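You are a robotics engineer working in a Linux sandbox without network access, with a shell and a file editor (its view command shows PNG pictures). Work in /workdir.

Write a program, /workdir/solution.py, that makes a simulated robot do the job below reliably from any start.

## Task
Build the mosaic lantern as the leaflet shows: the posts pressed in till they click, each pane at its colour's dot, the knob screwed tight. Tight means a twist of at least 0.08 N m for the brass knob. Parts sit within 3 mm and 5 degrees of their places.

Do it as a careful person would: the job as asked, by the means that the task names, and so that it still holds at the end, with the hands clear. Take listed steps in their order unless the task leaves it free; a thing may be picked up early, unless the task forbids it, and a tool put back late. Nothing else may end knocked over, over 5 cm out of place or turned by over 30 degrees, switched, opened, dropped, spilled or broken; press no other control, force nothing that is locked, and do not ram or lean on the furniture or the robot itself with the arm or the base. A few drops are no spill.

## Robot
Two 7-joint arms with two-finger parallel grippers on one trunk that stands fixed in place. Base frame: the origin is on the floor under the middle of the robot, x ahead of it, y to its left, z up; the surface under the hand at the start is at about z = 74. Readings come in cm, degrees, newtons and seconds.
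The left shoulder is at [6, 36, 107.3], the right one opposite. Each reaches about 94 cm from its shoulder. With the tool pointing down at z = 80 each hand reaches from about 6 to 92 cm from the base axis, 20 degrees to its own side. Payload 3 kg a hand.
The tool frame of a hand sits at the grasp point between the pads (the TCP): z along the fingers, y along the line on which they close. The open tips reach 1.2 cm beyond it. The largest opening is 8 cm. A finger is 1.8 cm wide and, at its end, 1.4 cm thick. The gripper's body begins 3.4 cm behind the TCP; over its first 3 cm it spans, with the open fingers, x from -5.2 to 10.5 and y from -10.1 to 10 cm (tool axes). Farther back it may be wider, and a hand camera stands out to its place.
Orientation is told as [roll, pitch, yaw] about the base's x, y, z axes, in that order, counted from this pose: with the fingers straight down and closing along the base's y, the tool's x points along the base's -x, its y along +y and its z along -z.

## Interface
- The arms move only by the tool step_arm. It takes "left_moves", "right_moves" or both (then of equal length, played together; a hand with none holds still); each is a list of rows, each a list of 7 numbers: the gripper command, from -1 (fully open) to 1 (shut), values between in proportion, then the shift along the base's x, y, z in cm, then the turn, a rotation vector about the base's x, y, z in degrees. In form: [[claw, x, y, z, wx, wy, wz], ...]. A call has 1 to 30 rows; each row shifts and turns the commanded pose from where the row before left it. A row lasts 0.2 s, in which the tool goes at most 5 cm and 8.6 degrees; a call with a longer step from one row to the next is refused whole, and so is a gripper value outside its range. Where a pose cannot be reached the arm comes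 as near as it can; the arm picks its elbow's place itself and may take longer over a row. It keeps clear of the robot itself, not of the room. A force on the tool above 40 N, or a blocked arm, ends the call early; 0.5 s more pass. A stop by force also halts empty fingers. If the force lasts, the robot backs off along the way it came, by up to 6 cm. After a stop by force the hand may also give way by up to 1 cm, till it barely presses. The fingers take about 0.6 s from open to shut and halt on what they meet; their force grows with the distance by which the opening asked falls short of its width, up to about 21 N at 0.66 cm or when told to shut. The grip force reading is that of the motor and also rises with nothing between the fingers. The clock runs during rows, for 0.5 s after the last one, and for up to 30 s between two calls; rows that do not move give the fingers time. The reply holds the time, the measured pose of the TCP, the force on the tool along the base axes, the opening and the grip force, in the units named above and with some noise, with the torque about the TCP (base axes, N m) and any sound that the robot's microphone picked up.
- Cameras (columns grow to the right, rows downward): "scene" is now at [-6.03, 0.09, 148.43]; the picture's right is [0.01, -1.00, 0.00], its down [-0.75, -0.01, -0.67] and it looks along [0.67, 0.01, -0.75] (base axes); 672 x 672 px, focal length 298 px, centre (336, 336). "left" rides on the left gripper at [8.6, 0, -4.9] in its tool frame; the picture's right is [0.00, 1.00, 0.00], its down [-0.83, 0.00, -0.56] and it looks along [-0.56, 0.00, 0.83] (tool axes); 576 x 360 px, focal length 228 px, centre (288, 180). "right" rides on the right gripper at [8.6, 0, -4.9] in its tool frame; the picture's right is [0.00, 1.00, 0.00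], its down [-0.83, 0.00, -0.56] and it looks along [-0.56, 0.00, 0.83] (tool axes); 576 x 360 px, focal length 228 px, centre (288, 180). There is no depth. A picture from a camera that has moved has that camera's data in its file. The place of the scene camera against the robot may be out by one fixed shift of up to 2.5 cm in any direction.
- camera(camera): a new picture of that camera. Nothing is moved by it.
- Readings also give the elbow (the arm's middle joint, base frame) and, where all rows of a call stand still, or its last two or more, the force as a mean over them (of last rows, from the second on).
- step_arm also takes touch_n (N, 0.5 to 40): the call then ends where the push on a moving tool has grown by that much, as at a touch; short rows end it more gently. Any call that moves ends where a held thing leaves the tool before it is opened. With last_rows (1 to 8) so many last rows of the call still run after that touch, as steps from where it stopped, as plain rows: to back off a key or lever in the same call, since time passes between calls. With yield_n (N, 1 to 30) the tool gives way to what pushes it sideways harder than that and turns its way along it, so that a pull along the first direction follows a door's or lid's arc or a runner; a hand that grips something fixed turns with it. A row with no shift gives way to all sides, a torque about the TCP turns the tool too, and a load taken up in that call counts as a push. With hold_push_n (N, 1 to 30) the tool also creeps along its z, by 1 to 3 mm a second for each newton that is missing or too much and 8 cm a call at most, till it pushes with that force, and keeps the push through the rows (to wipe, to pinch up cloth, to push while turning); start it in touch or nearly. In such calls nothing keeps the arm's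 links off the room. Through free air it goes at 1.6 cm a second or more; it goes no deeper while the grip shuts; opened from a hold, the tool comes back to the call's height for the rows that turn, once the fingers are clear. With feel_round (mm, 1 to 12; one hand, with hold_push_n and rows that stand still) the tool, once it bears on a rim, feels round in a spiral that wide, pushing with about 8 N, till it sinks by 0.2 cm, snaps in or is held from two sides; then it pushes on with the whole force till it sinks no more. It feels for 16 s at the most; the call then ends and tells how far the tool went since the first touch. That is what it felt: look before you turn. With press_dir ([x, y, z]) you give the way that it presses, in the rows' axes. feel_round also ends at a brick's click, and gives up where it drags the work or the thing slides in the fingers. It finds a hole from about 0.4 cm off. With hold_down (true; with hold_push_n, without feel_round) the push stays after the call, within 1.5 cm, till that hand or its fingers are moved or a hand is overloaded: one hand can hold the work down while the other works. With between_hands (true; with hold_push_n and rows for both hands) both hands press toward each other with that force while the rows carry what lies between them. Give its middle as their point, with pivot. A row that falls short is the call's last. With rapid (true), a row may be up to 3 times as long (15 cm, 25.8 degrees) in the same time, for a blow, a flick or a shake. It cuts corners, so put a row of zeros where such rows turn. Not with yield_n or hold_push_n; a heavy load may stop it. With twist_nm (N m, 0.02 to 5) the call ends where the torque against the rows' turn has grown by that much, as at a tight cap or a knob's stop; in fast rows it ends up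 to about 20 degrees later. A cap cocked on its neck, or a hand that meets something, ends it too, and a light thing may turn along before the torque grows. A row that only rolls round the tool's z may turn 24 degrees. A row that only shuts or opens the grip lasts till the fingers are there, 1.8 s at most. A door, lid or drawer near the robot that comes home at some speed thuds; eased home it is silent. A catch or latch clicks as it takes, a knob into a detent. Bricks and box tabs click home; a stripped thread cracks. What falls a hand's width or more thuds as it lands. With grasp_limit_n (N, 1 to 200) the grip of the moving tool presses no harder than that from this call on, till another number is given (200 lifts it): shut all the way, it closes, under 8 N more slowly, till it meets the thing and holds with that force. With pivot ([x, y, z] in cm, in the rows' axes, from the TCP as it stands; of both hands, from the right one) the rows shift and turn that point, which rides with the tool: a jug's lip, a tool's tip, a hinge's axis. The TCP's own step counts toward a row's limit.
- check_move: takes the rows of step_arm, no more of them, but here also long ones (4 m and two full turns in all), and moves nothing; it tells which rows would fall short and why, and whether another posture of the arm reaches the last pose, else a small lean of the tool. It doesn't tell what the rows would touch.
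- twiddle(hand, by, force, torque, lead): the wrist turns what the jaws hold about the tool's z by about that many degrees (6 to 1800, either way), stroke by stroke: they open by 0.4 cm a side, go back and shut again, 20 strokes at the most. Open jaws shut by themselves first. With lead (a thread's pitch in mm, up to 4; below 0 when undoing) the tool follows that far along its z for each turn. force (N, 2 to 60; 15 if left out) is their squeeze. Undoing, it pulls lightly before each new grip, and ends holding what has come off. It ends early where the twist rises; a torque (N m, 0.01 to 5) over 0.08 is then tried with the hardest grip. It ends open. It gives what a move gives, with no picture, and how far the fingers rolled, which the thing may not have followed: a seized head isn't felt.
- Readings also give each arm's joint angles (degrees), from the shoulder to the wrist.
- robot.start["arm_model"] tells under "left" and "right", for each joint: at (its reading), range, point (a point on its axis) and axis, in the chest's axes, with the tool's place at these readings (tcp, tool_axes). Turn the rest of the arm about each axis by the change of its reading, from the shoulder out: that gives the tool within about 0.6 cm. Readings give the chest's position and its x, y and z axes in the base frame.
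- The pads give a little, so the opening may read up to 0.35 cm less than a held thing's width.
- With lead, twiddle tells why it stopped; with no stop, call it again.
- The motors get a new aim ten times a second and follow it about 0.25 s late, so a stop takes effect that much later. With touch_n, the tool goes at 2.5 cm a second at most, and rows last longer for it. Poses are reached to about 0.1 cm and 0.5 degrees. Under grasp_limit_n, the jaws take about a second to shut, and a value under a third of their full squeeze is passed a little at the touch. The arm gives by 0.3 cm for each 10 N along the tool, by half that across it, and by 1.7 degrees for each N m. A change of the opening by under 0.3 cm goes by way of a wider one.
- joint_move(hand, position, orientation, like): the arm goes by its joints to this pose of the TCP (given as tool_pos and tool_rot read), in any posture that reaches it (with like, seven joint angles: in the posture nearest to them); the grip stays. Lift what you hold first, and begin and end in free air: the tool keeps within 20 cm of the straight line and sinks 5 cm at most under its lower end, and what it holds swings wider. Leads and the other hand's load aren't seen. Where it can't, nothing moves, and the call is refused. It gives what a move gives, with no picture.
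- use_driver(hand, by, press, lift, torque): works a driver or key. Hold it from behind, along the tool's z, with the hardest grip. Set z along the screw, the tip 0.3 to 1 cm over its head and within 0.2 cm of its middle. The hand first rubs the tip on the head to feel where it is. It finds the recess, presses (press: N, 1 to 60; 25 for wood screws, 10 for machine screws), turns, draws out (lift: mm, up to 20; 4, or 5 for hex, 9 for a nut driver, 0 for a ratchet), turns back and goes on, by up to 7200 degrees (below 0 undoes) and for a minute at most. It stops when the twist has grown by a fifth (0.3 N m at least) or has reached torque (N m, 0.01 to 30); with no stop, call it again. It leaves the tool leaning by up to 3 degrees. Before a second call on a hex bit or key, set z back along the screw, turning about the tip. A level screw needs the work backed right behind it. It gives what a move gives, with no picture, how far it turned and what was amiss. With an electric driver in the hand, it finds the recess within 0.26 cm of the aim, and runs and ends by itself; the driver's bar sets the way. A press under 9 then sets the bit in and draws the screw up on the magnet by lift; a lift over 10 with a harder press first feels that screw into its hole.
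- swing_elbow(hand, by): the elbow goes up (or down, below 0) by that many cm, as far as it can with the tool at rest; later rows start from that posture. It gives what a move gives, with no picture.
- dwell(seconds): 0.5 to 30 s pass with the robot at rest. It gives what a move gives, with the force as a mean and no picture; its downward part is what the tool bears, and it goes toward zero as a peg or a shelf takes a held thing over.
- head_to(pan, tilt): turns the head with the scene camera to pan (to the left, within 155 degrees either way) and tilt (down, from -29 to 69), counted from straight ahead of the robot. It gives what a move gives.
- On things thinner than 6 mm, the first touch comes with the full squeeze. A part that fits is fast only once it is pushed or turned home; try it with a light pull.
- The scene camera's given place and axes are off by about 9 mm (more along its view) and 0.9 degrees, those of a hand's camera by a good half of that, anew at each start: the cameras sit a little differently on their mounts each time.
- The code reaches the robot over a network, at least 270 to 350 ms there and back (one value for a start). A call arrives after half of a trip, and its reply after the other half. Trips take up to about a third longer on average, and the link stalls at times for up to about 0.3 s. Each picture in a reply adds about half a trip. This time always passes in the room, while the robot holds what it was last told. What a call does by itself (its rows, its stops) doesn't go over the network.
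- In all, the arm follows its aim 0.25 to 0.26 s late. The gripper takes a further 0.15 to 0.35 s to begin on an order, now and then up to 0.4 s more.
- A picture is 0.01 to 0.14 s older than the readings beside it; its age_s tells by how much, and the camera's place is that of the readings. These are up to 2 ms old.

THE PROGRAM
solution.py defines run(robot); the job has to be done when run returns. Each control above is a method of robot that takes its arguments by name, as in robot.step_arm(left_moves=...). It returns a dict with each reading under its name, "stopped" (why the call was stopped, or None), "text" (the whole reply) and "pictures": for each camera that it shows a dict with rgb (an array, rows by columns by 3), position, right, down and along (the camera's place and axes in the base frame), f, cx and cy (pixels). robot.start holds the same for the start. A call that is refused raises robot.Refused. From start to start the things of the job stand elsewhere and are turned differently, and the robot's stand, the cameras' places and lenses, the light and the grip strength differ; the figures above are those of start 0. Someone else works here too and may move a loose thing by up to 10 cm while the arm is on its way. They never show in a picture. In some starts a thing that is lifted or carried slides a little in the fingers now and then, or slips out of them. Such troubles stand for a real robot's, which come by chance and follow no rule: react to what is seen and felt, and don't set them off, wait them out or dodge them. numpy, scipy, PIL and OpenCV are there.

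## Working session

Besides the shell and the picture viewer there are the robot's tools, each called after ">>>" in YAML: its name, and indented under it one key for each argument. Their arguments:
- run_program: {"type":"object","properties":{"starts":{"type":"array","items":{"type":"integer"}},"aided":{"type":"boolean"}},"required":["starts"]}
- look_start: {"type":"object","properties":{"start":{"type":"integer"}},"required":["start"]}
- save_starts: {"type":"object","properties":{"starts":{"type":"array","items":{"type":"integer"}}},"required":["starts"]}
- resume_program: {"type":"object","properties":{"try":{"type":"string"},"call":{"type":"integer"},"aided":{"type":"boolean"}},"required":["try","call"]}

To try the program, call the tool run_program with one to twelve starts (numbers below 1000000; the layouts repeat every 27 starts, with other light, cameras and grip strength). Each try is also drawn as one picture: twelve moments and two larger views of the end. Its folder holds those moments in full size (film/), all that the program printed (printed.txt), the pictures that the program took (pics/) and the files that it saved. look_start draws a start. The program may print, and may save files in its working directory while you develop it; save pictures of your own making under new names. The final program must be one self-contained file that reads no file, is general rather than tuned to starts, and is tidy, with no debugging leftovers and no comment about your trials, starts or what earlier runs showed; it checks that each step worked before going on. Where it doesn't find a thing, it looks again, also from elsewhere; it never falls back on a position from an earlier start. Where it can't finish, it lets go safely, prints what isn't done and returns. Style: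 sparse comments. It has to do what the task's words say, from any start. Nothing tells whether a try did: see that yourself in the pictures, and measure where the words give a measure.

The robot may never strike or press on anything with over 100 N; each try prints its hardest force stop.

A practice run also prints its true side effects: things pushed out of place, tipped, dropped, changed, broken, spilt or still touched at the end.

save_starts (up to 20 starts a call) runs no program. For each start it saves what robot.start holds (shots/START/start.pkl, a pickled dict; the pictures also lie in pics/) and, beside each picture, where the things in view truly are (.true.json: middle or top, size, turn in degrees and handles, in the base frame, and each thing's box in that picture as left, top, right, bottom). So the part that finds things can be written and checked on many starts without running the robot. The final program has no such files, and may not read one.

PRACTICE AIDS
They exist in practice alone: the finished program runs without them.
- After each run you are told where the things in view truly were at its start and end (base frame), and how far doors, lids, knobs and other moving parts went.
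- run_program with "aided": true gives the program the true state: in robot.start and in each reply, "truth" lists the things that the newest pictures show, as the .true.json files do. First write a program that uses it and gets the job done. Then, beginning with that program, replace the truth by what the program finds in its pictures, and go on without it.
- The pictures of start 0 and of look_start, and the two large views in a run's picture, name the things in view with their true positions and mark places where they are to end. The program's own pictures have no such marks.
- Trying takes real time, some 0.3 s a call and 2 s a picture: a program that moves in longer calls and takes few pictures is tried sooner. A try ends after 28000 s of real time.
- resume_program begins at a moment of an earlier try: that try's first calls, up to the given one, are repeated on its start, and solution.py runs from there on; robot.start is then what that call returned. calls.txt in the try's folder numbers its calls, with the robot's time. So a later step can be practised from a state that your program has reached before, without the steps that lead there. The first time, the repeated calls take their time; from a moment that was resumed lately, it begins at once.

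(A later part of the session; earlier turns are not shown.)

```bash
cd /workdir; cat src/d_1scene.py
```

```text
# ---------------------------------------------------------------- what is where

# How far a close look may correct a loose part (shifts and turns in its own frame), and the match it must reach.
LEEWAY = {
    "base": ((1.0, 1.0, 0, 0, 0, 5), 0.35),
    "holder": ((1.5, 1.5, 0, 0, 0, 6), 0.35),
    "rack": ((1.2, 1.2, 0, 0, 0, 4), 0.3),
    "post": ((0.2, 0.2, 0, 0, 0, 0), 0.3),
    "pane": ((0.6, 0.5, 0, 5.5, 0, 0), 0.3),
    "candle": ((2.5, 2.5, 0, 0, 0, 0), 0.45),
    "roof": ((2.0, 2.0, 0, 0, 0, 8), 0.5),
    "knob": ((2.0, 2.0, 0, 0, 0, 0), 0.3),
}
SEARCH_YAWS = {"holder": range(0, 180, 10), "rack": range(0, 180, 6), "roof": range(0, 60, 10)}


def squared(part):
    """The measured pose of a fallen part, made exact where it nearly stands, or lies on a level floor."""
    pose, axis, middle = part.pose, part.pose[:3, 2], part.middle
    standing = lean(pose) < (28 if part.kind == "knob" else 5)
    if standing:
        pose = level = righting(axis, middle) @ pose
    elif part.kind == "pane":
        level = righting(pose[:3, 1], middle) @ pose
    else:
        pose, level = (shift(*middle) @ turn(z=heading(axis)) @ turn(y=angle) @ shift(z=-part.height / 2)
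                       for angle in (lean(pose), 90))
    rise = min((floor - part.at(level).lowest for floor in (TABLE, TABLE + RIM)), key=abs)
    nearly = np.linalg.norm(turn_between(pose, level)) < 12 and abs(rise) < 0.35
    return shift(z=rise) @ level if nearly else pose


class Scene:
    def __init__(self):
        self.forget()

    def forget(self):
        self.base, self.holder, self.rack = Part("base"), Part("holder"), Part("rack")
        self.candle, self.roof, self.knob = Part("candle"), Part("roof"), Part("knob")
        self.posts = [Part("post") for _ in HOLES]
        self.panes = [Part("pane") for _ in SLOTS]
        self.parts = [self.base, self.holder, self.rack, self.roof, self.candle, self.knob, *self.posts, *self.panes]
        self.colours = None  # of the dots
        self.mat = None  # the corners of the area that the kit first covered
        self.leaflet = None

    def mark_mat(self):
        points = np.concatenate([part.surface()[:, :2] for part in self.parts])
        self.mat = points.min(axis=0), points.max(axis=0)
        self.leaflet = np.array([(self.mat[1][0] + 9 + 0.2 * z, y, TABLE + z) for y in range(-40, 41) for z in range(30)])

    def on_mat(self, points):
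        return (points > self.mat[0]).all() and (points < self.mat[1]).all()

    def others(self, *left_out):
        return [part for part in self.parts if part.pose is not None and part not in left_out]

    def obstacles(self, *left_out):
        parts = [part.at(levelled(part.pose)) if part.carrier else part for part in self.others(*left_out)]
        return np.concatenate([part.surface() for part in parts] + [self.leaflet])

    def group(self, part):
        return [part] + [other for other in self.parts if other.carrier is part]

    def move(self, part, move):
        for member in self.group(part):
            member.pose = move @ member.pose

    def put(self, part, pose):
        self.move(part, pose @ inverse(part.pose))

    def fitted(self, part):
        return part.carrier is self.base

    def search(self, part, views):
        """Looks for a standing part, with what it carries, all over the work area."""
        members = self.group(part)
        yaws = SEARCH_YAWS.get(part.kind, [0])
        if part.pose is None:
            group = [part.at(np.eye(4))]
            group += [Part("post", hole) for hole in HOLDER_HOLES if part is self.holder]
            group += [Part("pane", slot) for slot in RACK_SLOTS if part is self.rack]
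        else:
            group = moved(members, inverse(levelled(part.pose)))
            if part in (self.base, self.holder, self.rack):
                yaws = heading(part.pose[:3, 0]) + np.arange(-18, 19, 6)
        quality, pose = search(views, group, self.others(*members), yaws)
        if quality < LEEWAY[part.kind][1]:
            return False
        for member, model in zip(members + {"holder": self.posts, "rack": self.panes}.get(part.kind, []), group):
            member.pose, member.carrier = pose @ model.pose, None if member is part else part
            if member.origin is None and member.carrier in (self.holder, self.rack):
                member.origin = (part, model.pose)
        return True

    def search_fallen(self, part, views):
        """Takes the likeliest pose for a fallen part; gives how well the views bear it out."""
        others = self.others(part)
        quality, pose = search_fallen(views, part, others)
        if part.origin:
            seated = part.at(part.origin[0].pose @ part.origin[1])
            seated.pose = refine(views, [seated], others, seated.pose, LEEWAY[part.kind][0]) @ seated.pose
            if match(views, [seated], others) > max(0.4, quality - 0.08):
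                part.pose, part.carrier = seated.pose, part.origin[0]
                return 1.0
        if quality > 0.2:
            part.pose = squared(part.at(pose))
        return quality

    def sort_panes(self, views):
        """Gives each pane in the rack its colour and its lean."""
        trials = []
        for pane in self.panes:
            trials.append({})
            for colour in PANE_ORDER:
                trial, others = Part("pane", pane.pose, colour), self.others(pane)
                trial.pose = refine(views, [trial], others, pane.pose, (0, 0, 0, 5, 0, 0)) @ pane.pose
                trials[-1][colour] = (match(views, [trial], others), trial.pose)
        order = max(itertools.permutations(PANE_ORDER * 2),
                    key=lambda colours: sum(trial[colour][0] for trial, colour in zip(trials, colours)))
        for pane, trial, colour in zip(self.panes, trials, order):
            pane.colour, pane.pose = colour, trial[colour][1]

    def see(self, part, views, spans=None):
        """Corrects a part's pose from close by; False if it is not there."""
        if part.carrier in (self.holder, self.rack) and not self.see(part.carrier, views):
            return False
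        group, others = self.group(part), self.others(*self.group(part))
        move = refine(views, group, others, part.pose @ shift(z=0.7), spans or LEEWAY[part.kind][0])
        if match(views, moved(group, move), others) < LEEWAY[part.kind][1]:
            return False
        self.move(part, move)
        return True

    def see_tipped(self, pane, view):
        """Measures how far a pane in the base leans; False if this view does not show it well."""
        pane.pose = min((self.base.pose @ slot for slot in SLOTS), key=lambda p: gap(spot(p), pane.position))
        trial, others = pane.at(tipped(view, pane)), self.others(pane)
        seen = view.sees(apply(trial.pose, level_grid(np.array([-1.5, 1.5]), np.array([-0.5, 0.5]), 10.2).reshape(-1, 3)), [])
        if not seen.all() or match([view], [trial], others) < 0.25:
            return False
        pane.pose = trial.pose
        return True

    def stands_still(self, part, view):
        """Whether the outline bears out a pose that was measured more finely before."""
        pose = part.pose
        still = self.see(part, [view]) and gap(spot(pose), part.position) < 0.3
        self.put(part, pose)
        return still

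    def dots_near(self, view, radius):
        x, y, _ = self.base.position
        yaws = heading(self.base.pose[:3, 0]) + np.arange(-9, 10, 3)
        pose = search_base([view], ((x - radius, x + radius), (y - radius, y + radius)), self.colours, yaws)[0]
        return pose, sight_dots(view, pose, self.colours, self.others(self.base))

    def see_dots(self, view):
        """Measures the base by its dots; False if too few show."""
        pose, seen = self.base.pose, sight_dots(view, self.base.pose, self.colours, self.others(self.base))
        if len(seen) < 2:
            pose, seen = self.dots_near(view, 1.5)
        if len(seen) < 2:
            return False
        pose, error = fit_base([(view, seen)], pose)
        if error < 0.6:
            self.put(self.base, pose)
        return error < 0.6

    def see_held(self, arm, view):
        """Measures how the load sits in the fingers, where it may have slid down."""
        part, frame, others = arm.load, levelled(view.tool), self.others(arm.load)
        if part.kind == "roof":
            move = refine([view], [part], others, frame, (0.5, 0.3, 1.2, 0, 0, 3))
        else:
            spare = part.height - (view.tool[2, 3] - part.position[2]) + 1.2
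            lowered = shift(z=0.4 - spare / 2)
            move = refine([view], moved([part], lowered), others, frame, (0, 0.25, spare / 2 + 0.1, 0, 0, 0)) @ lowered
            if abs(move[2, 3]) < 0.4:
                move = refine([view], [part], others, frame, (0 if part.kind == "post" else 0.3, 0.25, 0, 0, 0, 0))
        if match([view], moved([part], move), others) < 0.25:
            return False
        part.pose = move @ part.pose
        arm.hold = inverse(arm.pose) @ part.pose
        return True
```

```bash
cd /workdir; cat src/d_2hands.py
```

```text
# ---------------------------------------------------------------- looking, taking and putting

# How far above its seat a part first meets the rim of what takes it.
ENTRY = {"candle": 1.2, "post": 1.1, "pane": 1.2, "roof": 0.9}
# A pull above this means that something else has come up with the part.
HEAVY = {"post": 1.1, "pane": 0.85, "knob": 1.1}
# Places (x, y to the hand's own side, height, yaw to the middle) from which the hands look over the table.
LOOKOUTS = ((58, 19, 30, 0), (63, 27, 33, 35), (53, 15, 26, -15))
# Roll, tilt, height and setback of the tool for the views of the base that calibrate a camera.
CALIBRATION_POSES = ((65, 18, 21, 12), (65, 0, 15, 0), (0, 0, 14.5, 1), (0, 22, 22, 14), (-55, 0, 21, 2), (-110, 0, 15, 0))
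NUDGES = ((0, 0), (0, 0.12), (0, -0.12), (0.17, 0), (-0.17, 0))
WIGGLE = [[0, 0, 0, 0, 0, yaw] for yaw in (1.5, 0, -3, 0, 2.2, 0, -0.7, 0)]

Option = collections.namedtuple("Option", "cost arm tool opening purpose", defaults=[None])


def cheapest(options, obstacles):
    """The best option once the room round the hand is counted, also on its way in and out; None if none has room."""
    best = None
    for option in sorted(options, key=lambda option: option.cost):
        if option.cost >= (best.cost if best else np.inf):
            break
        room = np.inf
        for tool in [option.tool] + [way for by in (3, 6, 9) for way in (shift(z=by) @ option.tool, option.tool @ shift(z=-by))]:
            room = min(room, hand_clearance(tool, option.opening, obstacles))
            cost = option.cost + 2 * max(0, 1.2 - room)
            if room < 0.1 or best and cost >= best.cost:
                break
        else:
            best = option._replace(cost=cost)
    return best


class Hands(Scene):
    def __init__(self, robot):
        super().__init__()
        self.left, self.right = self.arms = Arm(robot, "left"), Arm(robot, "right")

    def other(self, arm):
        return self.right if arm is self.left else self.left

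    def use(self, arm):
        """Takes the other arm out of this one's way."""
        idle = self.other(arm)
        if gap(spot(idle.pose), spot(idle.home)) > 3:
            idle.travel(idle.home)
        return arm

    # ------------------------------------------------------------ looking

    def overview(self, lookout):
        x, y, height, yaw = lookout
        views = []
        for arm in sorted(self.arms, key=lambda a: a.side * a.pose[1, 3]):
            arm.get_clear()
            arm.travel(tool_at([x, y * arm.side, TABLE + height], -yaw * arm.side))
            views.append(arm.look())
        return views

    def survey(self):
        """Finds the base, checks both cameras on its dots and then finds the rest."""
        self.forget()
        for lookout in LOOKOUTS:
            views = self.overview(lookout)
            self.base.pose, self.colours = search_base(views, WORK_AREA)
            if self.calibrate():
                break
        else:
            raise Trouble("the base cannot be found")
        for part in (self.holder, self.rack, self.roof, self.candle, self.knob):
            if not self.search(part, views):
                views = views + self.find(part)
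        self.sort_panes(views)
        self.mark_mat()

    def calibrate(self):
        centre, sightings = self.base.position, []
        for arm in (self.right, self.left):
            self.use(arm).lens.offset, missed = np.eye(4), 0
            for roll, tilt, height, back in CALIBRATION_POSES:
                view = arm.look_at(centre + height * UP, roll, tilt, back)
                sightings.append((view, self.dots_near(view, 2.5)[1]))
                missed += len(sightings[-1][1]) < 3
                if missed > 2:
                    return False
        sightings = [(view, seen) for view, seen in sightings if len(seen) > 1]
        self.base.pose, error = fit_lenses([arm.lens for arm in self.arms], sightings, self.base.pose)
        return error < 0.5

    def find(self, part):
        """Looks the table over, from more and more places, for a standing part that is not where it was thought to be."""
        views = []
        for lookout in LOOKOUTS:
            views += self.overview(lookout)
            if self.search(part, views):
                return views
        raise Lost(part, "cannot be found")

    def viewpoints(self, arm, tool, for_load):
        """Poses turned like this one, best first, that show the base's dots and the load's foot against the mat."""
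        rims = apply(self.base.pose, (DOTS[:, None] + rings((0.5, 0), sides=4)).reshape(-1, 3))
        standing, ranked = self.others(self.base, arm.load), []
        for back, aside in itertools.product((-6, -2, 2, 6, 10), (-12, -8, -4, 0, 4, 8, 12)):
            pose = tool.copy()
            pose[:3, 3] = self.base.position + back * tool[:3, 0] - 20 * tool[:3, 2] + aside * tool[:3, 1]
            pose = at_height(pose, TRAVEL + 0.5)
            if arm.strain(pose) == np.inf or self.other(arm).side * pose[1, 3] > 18:
                continue
            view, load = arm.view.imagined(pose), [arm.load.at(pose @ arm.hold)] if arm.load else []
            merit = min(4, view.sees(rims, standing + load).reshape(6, 4).all(axis=1).sum())
            merit -= 3 * (merit < 2) + 0.06 * gap(spot(pose), spot(tool)) + 0.3 * arm.strain(pose)
            if for_load and arm.load.kind != "roof":
                foot = load[0].position + SHAPES[arm.load.kind][0][:, 0].max() * levelled(pose)[:3, 0]
                rays = foot + rings(*((0.7, z) for z in (1, 0, -1, -2, -3)), sides=4) - spot(view.camera)
                behind = spot(view.camera) + rays * (TABLE - view.camera[2, 3]) / rays[:, 2:]
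                clear = view.sees(behind, standing) & (np.abs(behind[:, 0] - 70) < 16) & (np.abs(behind[:, 1]) < 30)
                merit += 8 * clear.mean() + 3 * clear.all()
            ranked.append((merit, pose))
        return [pose for _, pose in sorted(ranked, key=lambda item: -item[0])[:5:2]]

    def show_load(self, arm):
        """Holds the load upright for the other hand's camera, which measures how it sits in the fingers."""
        part, looker = arm.load, self.other(arm)
        tilt = np.degrees(np.arctan2(-arm.hold[0, 2], -arm.hold[2, 2]))
        self.use(arm).rise(max(0, TABLE + 27 - arm.pose[2, 3]), pace=2.5, rest=0)
        arm.travel(tool_at((60, 6 * arm.side, TABLE + 27), -100 * arm.side, tilt))
        looker.get_clear()
        views = list(looker.views_from(tool_at(part.middle + 8 * UP - 15 * direction(yaw), yaw, 15)
                                       for yaw in arm.side * np.array([42, 80, 118])))
        for spans in ((2.5, 0.2, 2.5, 0, 16, 0), (0.6, 0.2, 0.6, 1.5, 4, 1.5)):
            part.pose = refine(views, [part], self.others(part), arm.pose, spans) @ part.pose
        if match(views, [part], self.others(part)) < 0.3:
            raise Trouble(f"the {part} cannot be seen in the fingers")
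        arm.hold = inverse(arm.pose) @ part.pose

    def inspect(self, arm, tool):
        """Measures how the load, if any, sits in the fingers, and where the base stands."""
        if arm.load:
            if not any(self.see_held(arm, view) for view in self.use(arm).views_from(self.viewpoints(arm, tool, True))):
                self.show_load(arm)
            elif self.see_dots(arm.view) or arm.load is self.roof and self.stands_still(self.base, arm.view):
                return
        looker = self.other(arm) if arm.load is self.roof else arm
        for _ in range(2):
            poses = self.viewpoints(self.use(looker), tool if looker is arm else looker.home, False)
            if any(self.see_dots(view) for view in looker.views_from(poses)):
                self.use(arm)
                return
            self.find(self.base)
        raise Trouble("the base cannot be measured")

    # ------------------------------------------------------------ choosing how to hold

    def spins(self, part, pose):
        return [pose @ turn(z=spin) for spin in SPINS.get(part.kind, ANY_SPIN)]

    def strain_at(self, arm, part, target, grip):
        return min(arm.strain(pose @ grip) for pose in self.spins(part, target))

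    def plan_grasp(self, part, target, arms, giver=None):
        """The arm and tool pose that take the standing part so that it can be set at the target."""
        height, _, opening = GRASPS[part.kind]
        place, options = levelled(part.pose), []
        for arm, tilt in itertools.product(arms, (0, 5, 10, 15, 20, 25)):
            for yaw in SPINS["pane"] if giver or part.kind == "pane" else ANY_SPIN:
                grip = tool_at(height * UP, yaw, tilt)
                cost = arm.strain(place @ grip) + 0.08 * tilt + (arm is self.left)
                if cost < np.inf:
                    options.append(Option(cost + self.strain_at(arm, part, target, grip), arm, place @ grip, opening))
        best = cheapest(options, np.concatenate([self.obstacles(part)] + ([giver.surface()] if giver else [])))
        if not best:
            raise (Trouble(f"the {part} cannot be handed over") if giver else Lost(part, "cannot be got at"))
        return best.arm, best.tool

    def plan_release(self, arm, target):
        """The tool pose that best sets the load at the target, or at a pose that looks the same."""
        tools = [pose @ inverse(arm.hold) for pose in self.spins(arm.load, target)]
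        best = cheapest([Option(arm.strain(tool) + 0.002 * np.linalg.norm(turn_between(arm.pose, tool)), arm, tool, arm.width + 1.2)
                         for tool in tools], self.obstacles(arm.load))
        if not best:
            raise Trouble(f"the {arm.load} cannot be brought to its place")
        return best.tool

    # ------------------------------------------------------------ taking

    def close_in(self, arm, part, tool):
        """Lowers the open fingers round a standing part; False if they meet something."""
        leaning = apply(part.pose, part.height * UP) - part.position - part.height * UP
        arm.move(shift(*leaning + (part.height - GRASPS[part.kind][0] + 1.8) * UP) @ tool, rest=0)
        if not arm.move(tool, pace=0.5, touch_n=8, rest=1):
            return False
        arm.settle(tool, within=0.08, tries=3)
        return True

    def reach_for(self, part, target, arms):
        """Brings open fingers round a standing part, after a close look at it."""
        height, _, opening = GRASPS[part.kind]
        misses = 0
        for _ in range(5):
            arm, tool = self.plan_grasp(part, target, arms)
            poses = [shift(z=part.height - height + 5) @ tool]
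            if part.kind == "pane" and not self.fitted(part):  # seen edge-on, a pane hardly shows where its ends are
                poses.insert(0, min((poses[0] @ shift(y=aside) for aside in (-5, 5)), key=arm.strain))
            self.use(arm).travel(at_height(poses[0], max(TRAVEL, poses[0][2, 3])), rest=0)
            arm.opening, expected, views = opening, part.position, []
            for pose in poses:
                arm.move(pose, pace=3)
                views.append(arm.look())
            if not (self.fitted(part) or self.see(part, views)):
                misses += 1
                if misses > 2:
                    break
                self.find(part.carrier or part)
            elif gap(expected, part.position) < 1.5 and self.close_in(arm, part, self.plan_grasp(part, target, [arm])[1]):
                return arm
        raise Lost(part, "is not where it was seen")

    def draw_out(self, arm):
        """Lifts the load; False, with it put back, if what it stood in comes along."""
        part, pose = arm.load, arm.load.pose
        if part.kind == "pane" and part.upright:
            arm.play(WIGGLE)  # gripped slightly askew, a pane binds in its slot
        carrier, part.carrier = part.carrier, None
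        arm.rise(2.5, pace=0.8, rest=0)
        if part.kind in HEAVY and all(arm.weigh() > HEAVY[part.kind] for _ in range(2)):
            arm.rise(-2.6, pace=0.4, touch_n=5)
            arm.let_go()
            part.pose, part.carrier = pose, carrier
        return arm.load is part

    def take(self, part, target, arms):
        for _ in range(4):
            arm = self.reach_for(part, target, arms)
            if arm.grip(part, levelled(part.pose), GRASPS[part.kind][1]) and self.draw_out(arm):
                return arm
        raise Lost(part, "cannot be gripped")

    # ------------------------------------------------------------ putting

    def enter(self, arm, tool, force):
        """Lowers the load's foot past the rim and presses it home; False if it bears on something first."""
        entry, foot = ENTRY[arm.load.kind], spot(arm.hold)
        if arm.above(tool) > entry + 3:
            over = shift(z=11.3 if arm.load.kind == "pane" else entry + 4) @ tool
            arm.move(at_height(tool, arm.pose[2, 3]), over, pace=3, rest=1)
            arm.settle(over, foot, within=0.12, tries=2)
        near = shift(z=entry + 0.4) @ tool
        if not arm.move(near, pace=0.5, touch_n=6, rest=1):
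            return False
        arm.settle(near, foot)
        for _ in range(3):
            arm.rise(-arm.above(tool) - 0.03 * force - 0.5, pace=0.15, touch_n=force, rest=0)
            if not 0.25 < arm.above(tool) < entry - 0.15:
                break
        return arm.above(tool) < entry / 2

    def insert(self, arm, seat, force):
        """Sets the load into its seat in the base."""
        part = arm.load
        for attempt, spread in enumerate((1, 2, 1, 3)):
            if attempt == 2:
                self.show_load(arm)
            self.inspect(arm, self.plan_release(arm, self.base.pose @ seat))
            tool = self.plan_release(arm, self.base.pose @ seat)
            for nudge in spread * np.array(NUDGES):
                if self.enter(arm, shift(*tool[:3, :2] @ nudge * (1, 1, 0)) @ tool, force):
                    return tool
                if arm.above(tool) > ENTRY[part.kind] + 0.7:
                    break
                arm.rise(0.6)
            arm.rise(2, pace=0.8, rest=0)
        raise Trouble(f"the {part} does not go in")

    def resting(self, arm):
        """The tool, over the origin, that lays a post or pane down or stands anything else up as well as it can."""
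        ranked = []
        for tilt in range(-65, 41, 5):
            tool = tool_at((0, 0, 0), 0, tilt)
            load = arm.load.at(tool @ arm.hold)
            lowest = min(load.lowest, hand_corners(tool, arm.width, slice(2))[:, 2].min(),
                         hand_corners(tool, arm.width, slice(2, None))[:, 2].min() - 0.6)
            askew = abs(lean(load.pose) - 90 * (arm.load.origin is not None))
            ranked.append((askew + 30 * (load.lowest - lowest), shift(z=-lowest) @ tool))
        return min(ranked, key=lambda item: item[0])[1]

    def put_down(self, arm, allowed=lambda place: True):
        """Sets the load on a free patch of the mat; a post or pane so that the right hand can take it by its foot."""
        part, rest, obstacles, options = arm.load, self.resting(arm), self.obstacles(arm.load), []
        low, tall = (cKDTree(obstacles[obstacles[:, 2] > TABLE + z, :2]) for z in (0, 4))
        places = level_grid(np.arange(52.0, 84, 2), np.arange(-30.0, 31, 2), TABLE).reshape(-1, 3)
        for place, yaw in itertools.product(filter(allowed, places), range(0, 360, 30)):
            tool = shift(*place) @ turn(z=yaw) @ rest
            pose = tool @ arm.hold
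            points = apply(pose, CORES[part.kind])[:, :2]
            room, headroom = (tree.query(points)[0].min() for tree in (low, tall))
            if room > 2 and self.on_mat(points):
                cost = arm.strain(tool) + 0.03 * gap(place, spot(arm.pose)) + 2 * max(0, 5 - room) + 0.3 * max(0, 12 - headroom)
                if part.origin:
                    cost += min(20, self.right.strain(tool_at(apply(pose, 2 * UP), heading(pose[:3, 2]))))
                options.append(Option(cost, arm, tool, arm.width + 1.2))
        best = cheapest(options, obstacles)
        if not best:
            raise Trouble(f"there is no room to put the {part} down")
        self.use(arm).travel(shift(z=3.5) @ best.tool)
        arm.move(shift(z=-0.4) @ best.tool, pace=0.3, touch_n=5)
        arm.let_go()
        part.fallen = part.origin is not None or lean(part.pose) > 3
        part.pose = squared(part)
        arm.withdraw(5)
```

```bash
cd /workdir; cat src/d_3rescue.py src/d_4job.py src/z_debug.py
```

```text
# ---------------------------------------------------------------- parts that have fallen

# Heights along a fallen part at which it may be gripped.
CATCH_HEIGHTS = {"candle": (3.5, 4.2, 2.5), "post": (2, 3.5, 5, 6.5, 8, 9.3), "pane": (2, 1, 3.5, 5, 6.5, 8.4, 9.3),
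                 "roof": (4.9,), "knob": (1.6,)}
PANE_BREADTH = 4.3


class Rescue(Hands):
    def circle(self, part, centre):
        """Four close views round a place."""
        arm = self.use(min(self.arms, key=lambda a: gap(a.shoulder, centre)))
        height = max([TABLE + 16] + [other.surface()[:, 2].max() + 3.5 for other in self.others(part)])
        arm.get_clear()
        return [arm.look_at(np.r_[centre[:2], height], roll, 0, 2.5) for roll in (70, 10, -50, -115)]

    def locate(self, part):
        """Finds a fallen part, however it has come to rest."""
        wide = []
        for lookout, needed in zip(itertools.cycle(LOOKOUTS), (0.5, 0.47, 0.44, 0.41, 0.38)):
            centre = part.middle
            close = self.circle(part, centre)
            for carrier in (self.holder, self.rack):
                if gap(carrier.position, centre) < 18:
                    self.see(carrier, close)
            if self.search_fallen(part, close + wide[-2:]) < needed:
                wide += self.overview(lookout)
                self.search_fallen(part, wide[-6:])
            elif gap(part.middle, centre) < 6:
                part.fallen = not part.carrier if part.origin else lean(part.pose) > 0.5
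                return
            part.carrier = None
        raise Trouble(f"the {part} cannot be found")

    def purpose(self, arm, part, target, spin, angle, height):
        """What can follow on such a grip of a fallen part, and what that costs."""
        if not part.origin:
            return "put down", 0.15 * max(0, -55 - angle, angle - 35) + abs(height - GRASPS[part.kind][0])
        if arm is self.right and 80 <= angle <= 100 and height <= 2:
            return "hand over", 2 + 0.1 * abs(angle - 90) + abs(height - 2)
        if arm is self.left and -10 <= angle <= 30 and height >= 8 and (part.kind == "post" or spin % 180 == 0):
            return "keep", 0.5 * (height - 8) + self.strain_at(arm, part, target, tool_at(height * UP, spin, angle))
        return "put down", 9 + 0.05 * abs(abs(angle) - 90) + 0.1 * abs(height - 5)

    def plan_rescue(self, part, target):
        """The best way to grip a fallen part from above, if there is one."""
        poses, options = [part.pose], []
        if part.kind == "pane" and lean(part.pose) > 45:  # either end may be its foot
            poses.append(part.pose @ shift(z=part.height) @ turn(y=180))
        for pose, spin, angle in itertools.product(poses, range(0, 360, 90 if part.kind == "pane" else 15), range(-180, 180, 10)):
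            slant = 180 - lean(pose @ tool_at((0, 0, 0), spin, angle))
            width = PANE_BREADTH if part.kind == "pane" and spin % 180 else GRASPS[part.kind][1]
            for arm, height in itertools.product(self.arms, CATCH_HEIGHTS[part.kind] if slant < 42 else ()):
                centred = pose @ tool_at(height * UP, spin, angle)
                purpose, cost = self.purpose(arm, part, target, spin, angle, height)
                cost += arm.strain(centred) + 0.04 * slant + 3 * abs(centred[2, 1])
                for aside, back in itertools.product((0, -0.55, 0.55), (0, 0.4, 0.83, 1.13)) if cost < np.inf else ():
                    tool = centred @ shift(aside, 0, -back)
                    if hand_corners(tool, width + 1.4, slice(2))[:, 2].min() > TABLE + 0.1:
                        options.append(Option(cost + 2 * abs(aside) + 1.5 * back, arm, tool, width + 1.4, (purpose, pose)))
        return cheapest(options, self.obstacles())

    def rescue(self, part, target):
        """Picks a fallen part up; gives the arm that holds it ready for its seat, or None if it must be put down first."""
        plan = self.plan_rescue(part, target)
        if not plan:
            raise Trouble(f"no hand can get at the fallen {part}")
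        _, arm, tool, opening, (purpose, pose) = plan
        self.use(arm).get_clear()
        arm.opening = opening
        arm.travel(tool @ shift(z=-9))
        if arm.move(tool @ shift(z=-2.5), pace=0.5, touch_n=6):
            arm.settle(tool @ shift(z=-2.5), within=0.1)
            if arm.move(tool, pace=0.25, touch_n=5):
                arm.settle(tool, within=0.15, depth=0.06, tries=4)
        there = np.linalg.norm(spot(arm.pose) - spot(tool)) < 0.6
        if not (there and arm.grip(part, pose, opening - 1.4) and self.draw_out(arm)):
            arm.move(tool @ shift(z=-9), pace=1.5)
            raise Lost(part, "cannot be gripped")
        arm.rise(7, pace=1.2, rest=0)
        if purpose == "put down":
            return self.put_down(arm)
        self.show_load(arm)
        return self.hand_over(part, target) if purpose == "hand over" else arm

    def hand_over(self, part, target):
        """The left hand takes, from above, what the right one holds up by its foot."""
        giver, taker = self.right, self.left
        giver.move(righting(part.pose[:3, 2], spot(giver.pose)) @ giver.pose)
        if part.kind == "post":  # with the two grips at right angles, each sets the post straight in one direction
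            part.pose = shift(*part.position) @ turn(z=heading(giver.pose[:3, 1]))
        tool = self.plan_grasp(part, target, [taker], giver)[1]
        taker.opening = GRASPS[part.kind][2]
        taker.move(at_height(taker.pose, tool[2, 3] + 7), shift(z=7) @ tool, pace=3, rest=1)
        if not (self.close_in(taker, part, tool) and taker.grip(part, levelled(part.pose), GRASPS[part.kind][1])):
            taker.rise(7, pace=1)
            raise Trouble(f"the {part} cannot be handed over")
        giver.let_go(2)
        giver.withdraw(14)
        return taker


# ---------------------------------------------------------------- the job

def passing(points, start, end):
    """How near the level line from start to end comes to the points."""
    line, offsets = (end - start)[:2], points[:, :2] - start[:2]
    along = (offsets @ line / max(line @ line, 1e-9)).clip(0, 1)
    return np.linalg.norm(offsets - along[:, None] * line, axis=1).min()


class Job(Rescue):
    def choose_site(self):
        """Where the base must stand for both arms to reach all of it, and whether the knob is in the way."""
        start, knob = self.base.position, self.knob.position
        fixed = [part.surface() for part in (self.holder, self.rack, self.roof)]
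        allowed = [min(8.6, passing(points, start, start) - 0.05) for points in fixed]
        best = (np.inf, None, None)
        for site in level_grid(np.arange(61, 78, 0.5), np.arange(-15, 16, 0.5), TABLE).reshape(-1, 3):
            left, right = (gap(site, arm.shoulder) for arm in self.arms)
            blocked = gap(site, knob) < 14.5 or passing(knob[None], start, site) < 9.8
            cost = max(0, left - 70) + 0.5 * max(0, right - 74) + 0.1 * gap(start, site) + 3 * blocked
            if left > 73 or right > 78 or cost > best[0]:
                continue
            if all(passing(points, start, site) > room for points, room in zip(fixed, allowed)):
                cost += sum(0.5 * max(0, 10 - passing(points, site, site)) for points in fixed)
                best = min(best, (cost, site, blocked), key=lambda option: option[0])
        if best[1] is None:
            raise Trouble("there is no room for the base within reach")
        return best[1:]

    def draw_base_near(self):
        """Slides the base, by the candle in it, to where both arms reach all of it."""
        for _ in range(3):
            site, blocked = self.choose_site()
            if blocked:
                self.put_down(self.take(self.knob, self.knob.pose, self.arms),
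                              lambda place: gap(place, site) > 16 and passing(place[None], self.base.position, site) > 11)
            elif gap(site, self.base.position) < 2:
                return
            pull = shift(*(site - self.base.position) * (1, 1, 0))
            arm = self.reach_for(self.candle, pull @ self.candle.pose, self.arms)
            arm.jaws(0.0)
            start = spot(arm.pose)
            arm.move(pull @ arm.pose, pace=0.5, touch_n=20)
            self.move(self.base, shift(*(spot(arm.pose) - start) * (1, 1, 0)))
            arm.let_go()
            self.inspect(arm, arm.pose)

    def straighten(self):
        """A pane can tip over to one side of its slot; the fingers stand it up again."""
        arm, panes = self.left, [pane for pane in self.panes if self.fitted(pane)]
        for attempt in range(12):
            self.see_panes(self.use(arm), panes)
            pane = max(panes, key=lambda p: lean(p.pose))
            if lean(pane.pose) < (1.8 if attempt < 6 else 2.5):
                return
            self.reach_for(pane, levelled(pane.pose), [arm]).ease_off(0.6, 1.7)
        raise Lost(pane, "keeps leaning")

    def see_panes(self, arm, panes):
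        """Measures the lean of the panes in the base, from above."""
        above = (arm.pose if gap(spot(arm.pose), self.base.position) < 8 else arm.home).copy()
        above[:3, 3] = self.base.position + 20 * UP + 1.5 * levelled(above)[:3, 0]
        around = [shift(*self.base.position) @ turn(z=yaw) @ shift(*-self.base.position) @ above for yaw in (60, -60, 120, -120)]
        for pose in [above] + sorted(around, key=arm.strain)[:3]:
            arm.move(at_height(arm.pose, max(arm.pose[2, 3], above[2, 3])), pose)
            self.see_dots(arm.look())
            panes = [pane for pane in panes if not self.see_tipped(pane, arm.view)]
            if not panes:
                return
        raise Lost(panes[0], "does not stand in its slot")

    # ------------------------------------------------------------ one step for each kind of part, which the arm holds

    def fit_candle(self, arm, seat):
        self.insert(arm, seat, 6)
        self.release(arm, seat)
        self.inspect(arm, arm.pose)
        if not self.see(self.candle, [arm.view], (0.2, 0.2, 0, 0, 0, 0)):
            raise Lost(self.candle, "does not stand in its recess")

    def fit_post(self, arm, seat):
        arm.clicked = False
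        for _ in range(3):
            self.insert(arm, seat, 14)
            if not arm.clicked:
                arm.rise(-1.0, pace=0.15, touch_n=22, rest=0)
            if arm.clicked:
                return self.release(arm, seat)
            arm.rise(3, pace=0.8)
        raise Trouble("a post does not click")

    def fit_pane(self, arm, seat):
        pane = arm.load
        tool = self.insert(arm, seat, 5) @ shift(y=arm.hold[1, 3])
        arm.settle(at_height(tool, arm.pose[2, 3]), within=0.06, tries=3)
        arm.ease_off(0.7, 1.7)
        pane.pose, pane.carrier = self.base.pose @ seat, self.base

    def fit_roof(self, arm, seat):
        seated = self.insert(arm, seat, 6) @ arm.hold
        self.release(arm, inverse(self.base.pose) @ seated)
        for view in arm.views_from([shift(z=7) @ arm.pose @ turn(z=yaw) for yaw in (0, 30)]):
            self.roof.pose = seated
            if self.see(self.roof, [view], (0.5, 0.5, 1.0, 3, 3, 3)):
                error = inverse(seated) @ self.roof.pose
                if np.linalg.norm(spot(error)) < 0.4 and lean(error) < 2.5:
                    return
        raise Lost(self.roof, "does not sit on the posts")

    def set_on_stud(self, arm):
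        over = shift(z=6) @ self.plan_release(arm, self.roof.pose @ STUD)
        views = self.use(arm).views_from(over @ turn(z=yaw) for yaw in (0, 30, -30))
        if not any(self.see_held(arm, view) and self.see(self.roof, [view], (1.0, 1.0, 0, 0, 0, 3)) for view in views):
            raise Trouble("the roof's stud cannot be measured")
        near = shift(z=0.8) @ self.plan_release(arm, levelled(self.roof.pose) @ STUD)
        arm.move(near, pace=0.5, touch_n=6)
        arm.settle(near, spot(arm.hold))
        arm.rise(-1.3, pace=0.12, touch_n=4)
        arm.load = None

    def fit_knob(self, arm, _):
        """A knob that is tight too early, or never, has not taken the thread well and is started once more."""
        for least in (0.8 * THREAD, 0.5 * THREAD):
            self.set_on_stud(arm)
            if arm.screw(1.6 * THREAD) > least and "torque" in arm.stopped:
                self.knob.pose, self.knob.carrier = levelled(self.roof.pose) @ CAP, self.base
                return arm.get_clear()
            arm.screw(-1.4 * THREAD)
            if not (arm.grip(self.knob, arm.pose @ arm.hold, GRASPS["knob"][1]) and self.draw_out(arm)):
                raise Lost(self.knob, "is not screwed tight")
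        raise Trouble("the knob does not take the thread")

    def release(self, arm, seat):
        part = arm.load
        arm.let_go()
        part.pose, part.carrier = self.base.pose @ seat, self.base

    # ------------------------------------------------------------ the order of the steps

    def waiting(self):
        return [part for part in (self.candle, *self.posts, *self.panes, self.roof, self.knob) if not self.fitted(part)]

    def seat_for(self, part):
        """The part's seat in the base: of several, the free one farthest from the left arm."""
        if not part.origin:
            return {"candle": RECESS, "roof": EAVES, "knob": EAVES @ STUD}[part.kind]
        seats = HOLES if part.kind == "post" else [slot for slot, dot in zip(SLOTS, self.colours) if dot == part.colour]
        taken = [other.position for other in self.group(self.base)]
        free = [seat for seat in seats if all(gap(spot(self.base.pose @ seat), place) > 1.5 for place in taken)]
        return max(free, key=lambda seat: gap(spot(self.base.pose @ seat), self.left.shoulder))

    def next_part(self):
        """The leaflet's order; a fallen part comes first, unless others must be taken out of the way."""
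        def rank(part):
            stuck = part.fallen and not self.plan_rescue(part, self.base.pose @ self.seat_for(part))
            colour = PANE_ORDER.index(part.colour) if part.colour else 0
            return stuck, colour, part.carrier is not None, gap(part.position, self.left.shoulder)

        return min((part for part in self.waiting() if part.kind == self.waiting()[0].kind), key=rank)

    def step(self):
        for arm in self.arms:
            if arm.load:
                self.put_down(arm)
        for part in self.parts:
            if part.fallen:
                self.locate(part)
        in_sight = gap(self.roof.position, self.base.position) > 10 and not any(part.fallen for part in self.parts)
        if in_sight and any(map(self.fitted, self.panes)):
            self.straighten()
        if in_sight and self.fitted(self.candle) and not any(map(self.fitted, self.posts)):
            self.draw_base_near()
        part = self.next_part()
        if in_sight and part is self.roof:
            self.inspect(self.right, self.right.home)
        seat = self.seat_for(part)
        if part.fallen:
            arm = self.rescue(part, self.base.pose @ seat)
        else:
            arm = self.take(part, self.base.pose @ seat, [self.left] if part.origin else self.arms)
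        if arm:
            getattr(self, "fit_" + part.kind)(arm, seat)

    def build(self):
        """Goes on after a trouble with whatever is then to be done, as long as that gets anywhere."""
        idle, fewest = 0, len(self.waiting())
        while self.waiting() and idle < 6:
            try:
                if not self.mat:
                    self.survey()
                self.step()
            except Trouble as trouble:
                print("Trouble:", trouble)
                if isinstance(trouble, Lost) and trouble.part.kind in GRASPS:
                    trouble.part.fallen, trouble.part.carrier = True, None
            idle = idle + 1 if len(self.waiting()) >= fewest else 0
            fewest = min(fewest, len(self.waiting()))

    def finish(self):
        for arm in self.arms:
            with contextlib.suppress(Trouble):
                if arm.load:
                    self.put_down(arm)
        for arm in self.arms:
            with contextlib.suppress(Trouble):
                arm.get_clear()
                arm.travel(arm.home)


def run(robot):
    job = Job(robot)
    job.build()
    job.finish()
    if job.waiting():
        print("Not fitted:", ", ".join(map(str, job.waiting())))
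    else:
        print("The lantern is built.")

# ======== dev only: logging
import pickle as _pk, sys as _sys
_LOG=open('log.txt','w'); _N=[0,0]; _JOB=[None]
_print=print
def print(*a,**k):
    _print(*a,**k); _print(*a,**k,file=_LOG,flush=True)
def dbg(*a): _print(*a,file=_LOG,flush=True)
def _who(d=2):
    f=_sys._getframe(d); n=[]
    while f and len(n)<12:
        if f.f_code.co_name not in('run','_run','build','<module>','move','rise','play','_w','<genexpr>','<listcomp>','_read','read','<lambda>','step','_weigh'): n.append(f.f_code.co_name)
        if f.f_code.co_name in('build','run'): break
        f=f.f_back
    return '<'.join(n[:4])
_read0=Arm.read
def _read(self,reply):
    _read0(self,reply); self.reply=reply
    extra=[l for l in reply['text'].split('\n') if not l.startswith(('t:','left_','right_','chest','head','left joints','right joints','stops so far'))]
    s=' '.join(extra).replace('; the commanded pose now lies on the row\'s line, as far along as the tool got','').replace('the force on the tool changed by as much as was asked','TOUCH')
    h=self.hand
    dbg(f"{reply['t']:.1f} {h[0]} {_who()} p{reply[h+'_tool_pos']} r{reply[h+'_tool_rot']} F{reply[h+'_wrist_force']} M{reply.get(h+'_mean force','')} T{reply[h+'_torque']} w{self.width} j4 {reply[h+'_joint angles'][3]} j7 {reply[h+'_joint angles'][6]} {s}")
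    if reply['stopped'] and 'as much as was asked' not in reply['stopped'] and 'torque asked' not in reply['stopped']: _print('!!STOP',reply['t'],_who(),reply['stopped'][:150])
Arm.read=_read
def _now(): return max(a.reply['t'] for a in _JOB[0].arms)
def _look(self):
    r=self.robot.camera(camera=self.hand); pic=r['pictures'][self.hand]; v=self.view=View(pic,self); v.truth=r.get('truth'); _N[0]+=1; v.n=_N[0]
    tag=[w for w in _who(2).split('<') if w not in('views_from','look_at')][0].replace('see_panes','straighten'); job=_JOB[0]
    meta={k:x for k,x in pic.items() if k!='rgb'}
    _pk.dump(dict(png=cv2.imencode('.png',pic['rgb'])[1],pic=meta,hand=self.hand,pose=self.pose,width=self.width,truth=v.truth,offset=self.lens.offset,grey=self.lens.grey,
        t=_now(),who=_who(1),hold=self.hold if self.load else None,load=job.parts.index(self.load) if self.load else None,colours=job.colours,
        lenses={a.hand:(a.lens.offset,a.lens.grey) for a in job.arms},
        parts=[(p.kind,p.colour,p.pose,job.parts.index(p.carrier) if p.carrier else None) for p in job.parts]),open(f'v{_N[0]:03d}_{tag}.pkl','wb'))
    dbg('   PIC',_N[0],tag)
    return v
Arm.look=_look
_init0=Job.__init__
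def _init(self,robot): _JOB[0]=self; _init0(self,robot)
Job.__init__=_init
def _wrap(cls,name,show):
    f=getattr(cls,name)
    def _w(self,*a,**k):
        before={p:p.pose for p in self.parts}; r=f(self,*a,**k); show(self,r,before,*a); return r
    setattr(cls,name,_w)
def _name(part): return {'base':'lantern base','candle':'pillar candle','roof':'lantern roof','knob':'brass knob','post':'brass post','holder':'post holder','rack':'pane holder'}.get(part.kind) or f'{part.colour} mosaic pane'
def _err(part,view):
    ts=[t for t in view.truth or [] if t['name']==_name(part)]
    if not ts or part.pose is None: return ''
    t=min(ts,key=lambda t:np.linalg.norm(t['centre']-part.middle))
    return f"ERR {((apply(part.pose,[0,0,t['size'][2]/2])-t['centre'])@levelled(view.tool)[:3,:3]).round(2)} tilt {lean(part.pose):.1f}/{t['tilt']}"
_match0=match; _Q=[0]
def match(*a): _Q[0]=_match0(*a); return _Q[0]
def _d(p,b): return (p.position-spot(b[p])).round(2) if b[p] is not None and p.pose is not None else ''
def _see(s,r,b,part,views,*a):
    dbg('   see',_now(),part,r,f'q{_Q[0]:.2f}',_d(part,b),f'lean {lean(part.pose):.1f}',_err(part,views[-1]))
_wrap(Scene,'see',_see)
def _held(s,r,b,arm,view):
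    d=_d(arm.load,b); (dbg if r and abs(d[2])<.4 else print)('   held',_now(),arm.load,r,f'q{_Q[0]:.2f}',(d@levelled(view.tool)[:3,:3]).round(2),_err(arm.load,view))
_wrap(Scene,'see_held',_held)
_wrap(Scene,'search',lambda s,r,b,part,views:(dbg if r and b[part] is None else print)('   search',_now(),part,r,part.pose is not None and part.position.round(1),_err(part,views[-1])))
_wrap(Scene,'see_dots',lambda s,r,b,v:dbg('   dots',_now(),r,s.base.position.round(3),round(heading(s.base.pose[:3,0]),2),_err(s.base,v)))
_wrap(Hands,'calibrate',lambda s,r,b:(dbg if r else print)('   cal',r,[(spot(arm.lens.offset).round(3),turn_between(np.eye(4),arm.lens.offset).round(2)) for arm in s.arms],s.base.position.round(3),round(heading(s.base.pose[:3,0]),2)))
_wrap(Hands,'enter',lambda s,r,b,arm,tool,force:dbg('   enter',_now(),arm.load,r,(spot(arm.pose)-spot(tool)).round(2)))

_wrap(Scene,'search_fallen',lambda s,r,b,part,views:dbg('   fallen',_now(),part,f'q{r:.2f} n{len(views)}',part.middle.round(1),'in',part.carrier,_err(part,views[0])))
_wrap(Scene,'see_tipped',lambda s,r,b,part,view:dbg('   tipped',_now(),part,r,f'q{_Q[0]:.2f}',_err(part,view),f'lean {lean(part.pose):.1f}'))
_wrap(Hands,'show_load',lambda s,r,b,arm:print('   shown',_now(),arm.load,f'q{_Q[0]:.2f}',spot(arm.hold).round(2),_err(arm.load,s.other(arm).view)))
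_wrap(Rescue,'plan_rescue',lambda s,r,b,part,t:(print if _who(3).startswith('rescue') else dbg)('   plan',part,r and f'{r.cost:.1f} {r.arm.hand} {r.purpose[0]} slant {180-lean(r.tool):.0f} at {apply(inverse(r.purpose[1]),spot(r.tool)).round(1)}'))
_weigh0=Arm.weigh
def _weigh(self):
    w=_weigh0(self); dbg('   weigh',self.load,w); return w
Arm.weigh=_weigh
_wrap(Rescue,'locate',lambda s,r,b,part:print('   located',_now(),part,part.middle.round(1),f'lean {lean(part.pose):.0f}','in',part.carrier))
```

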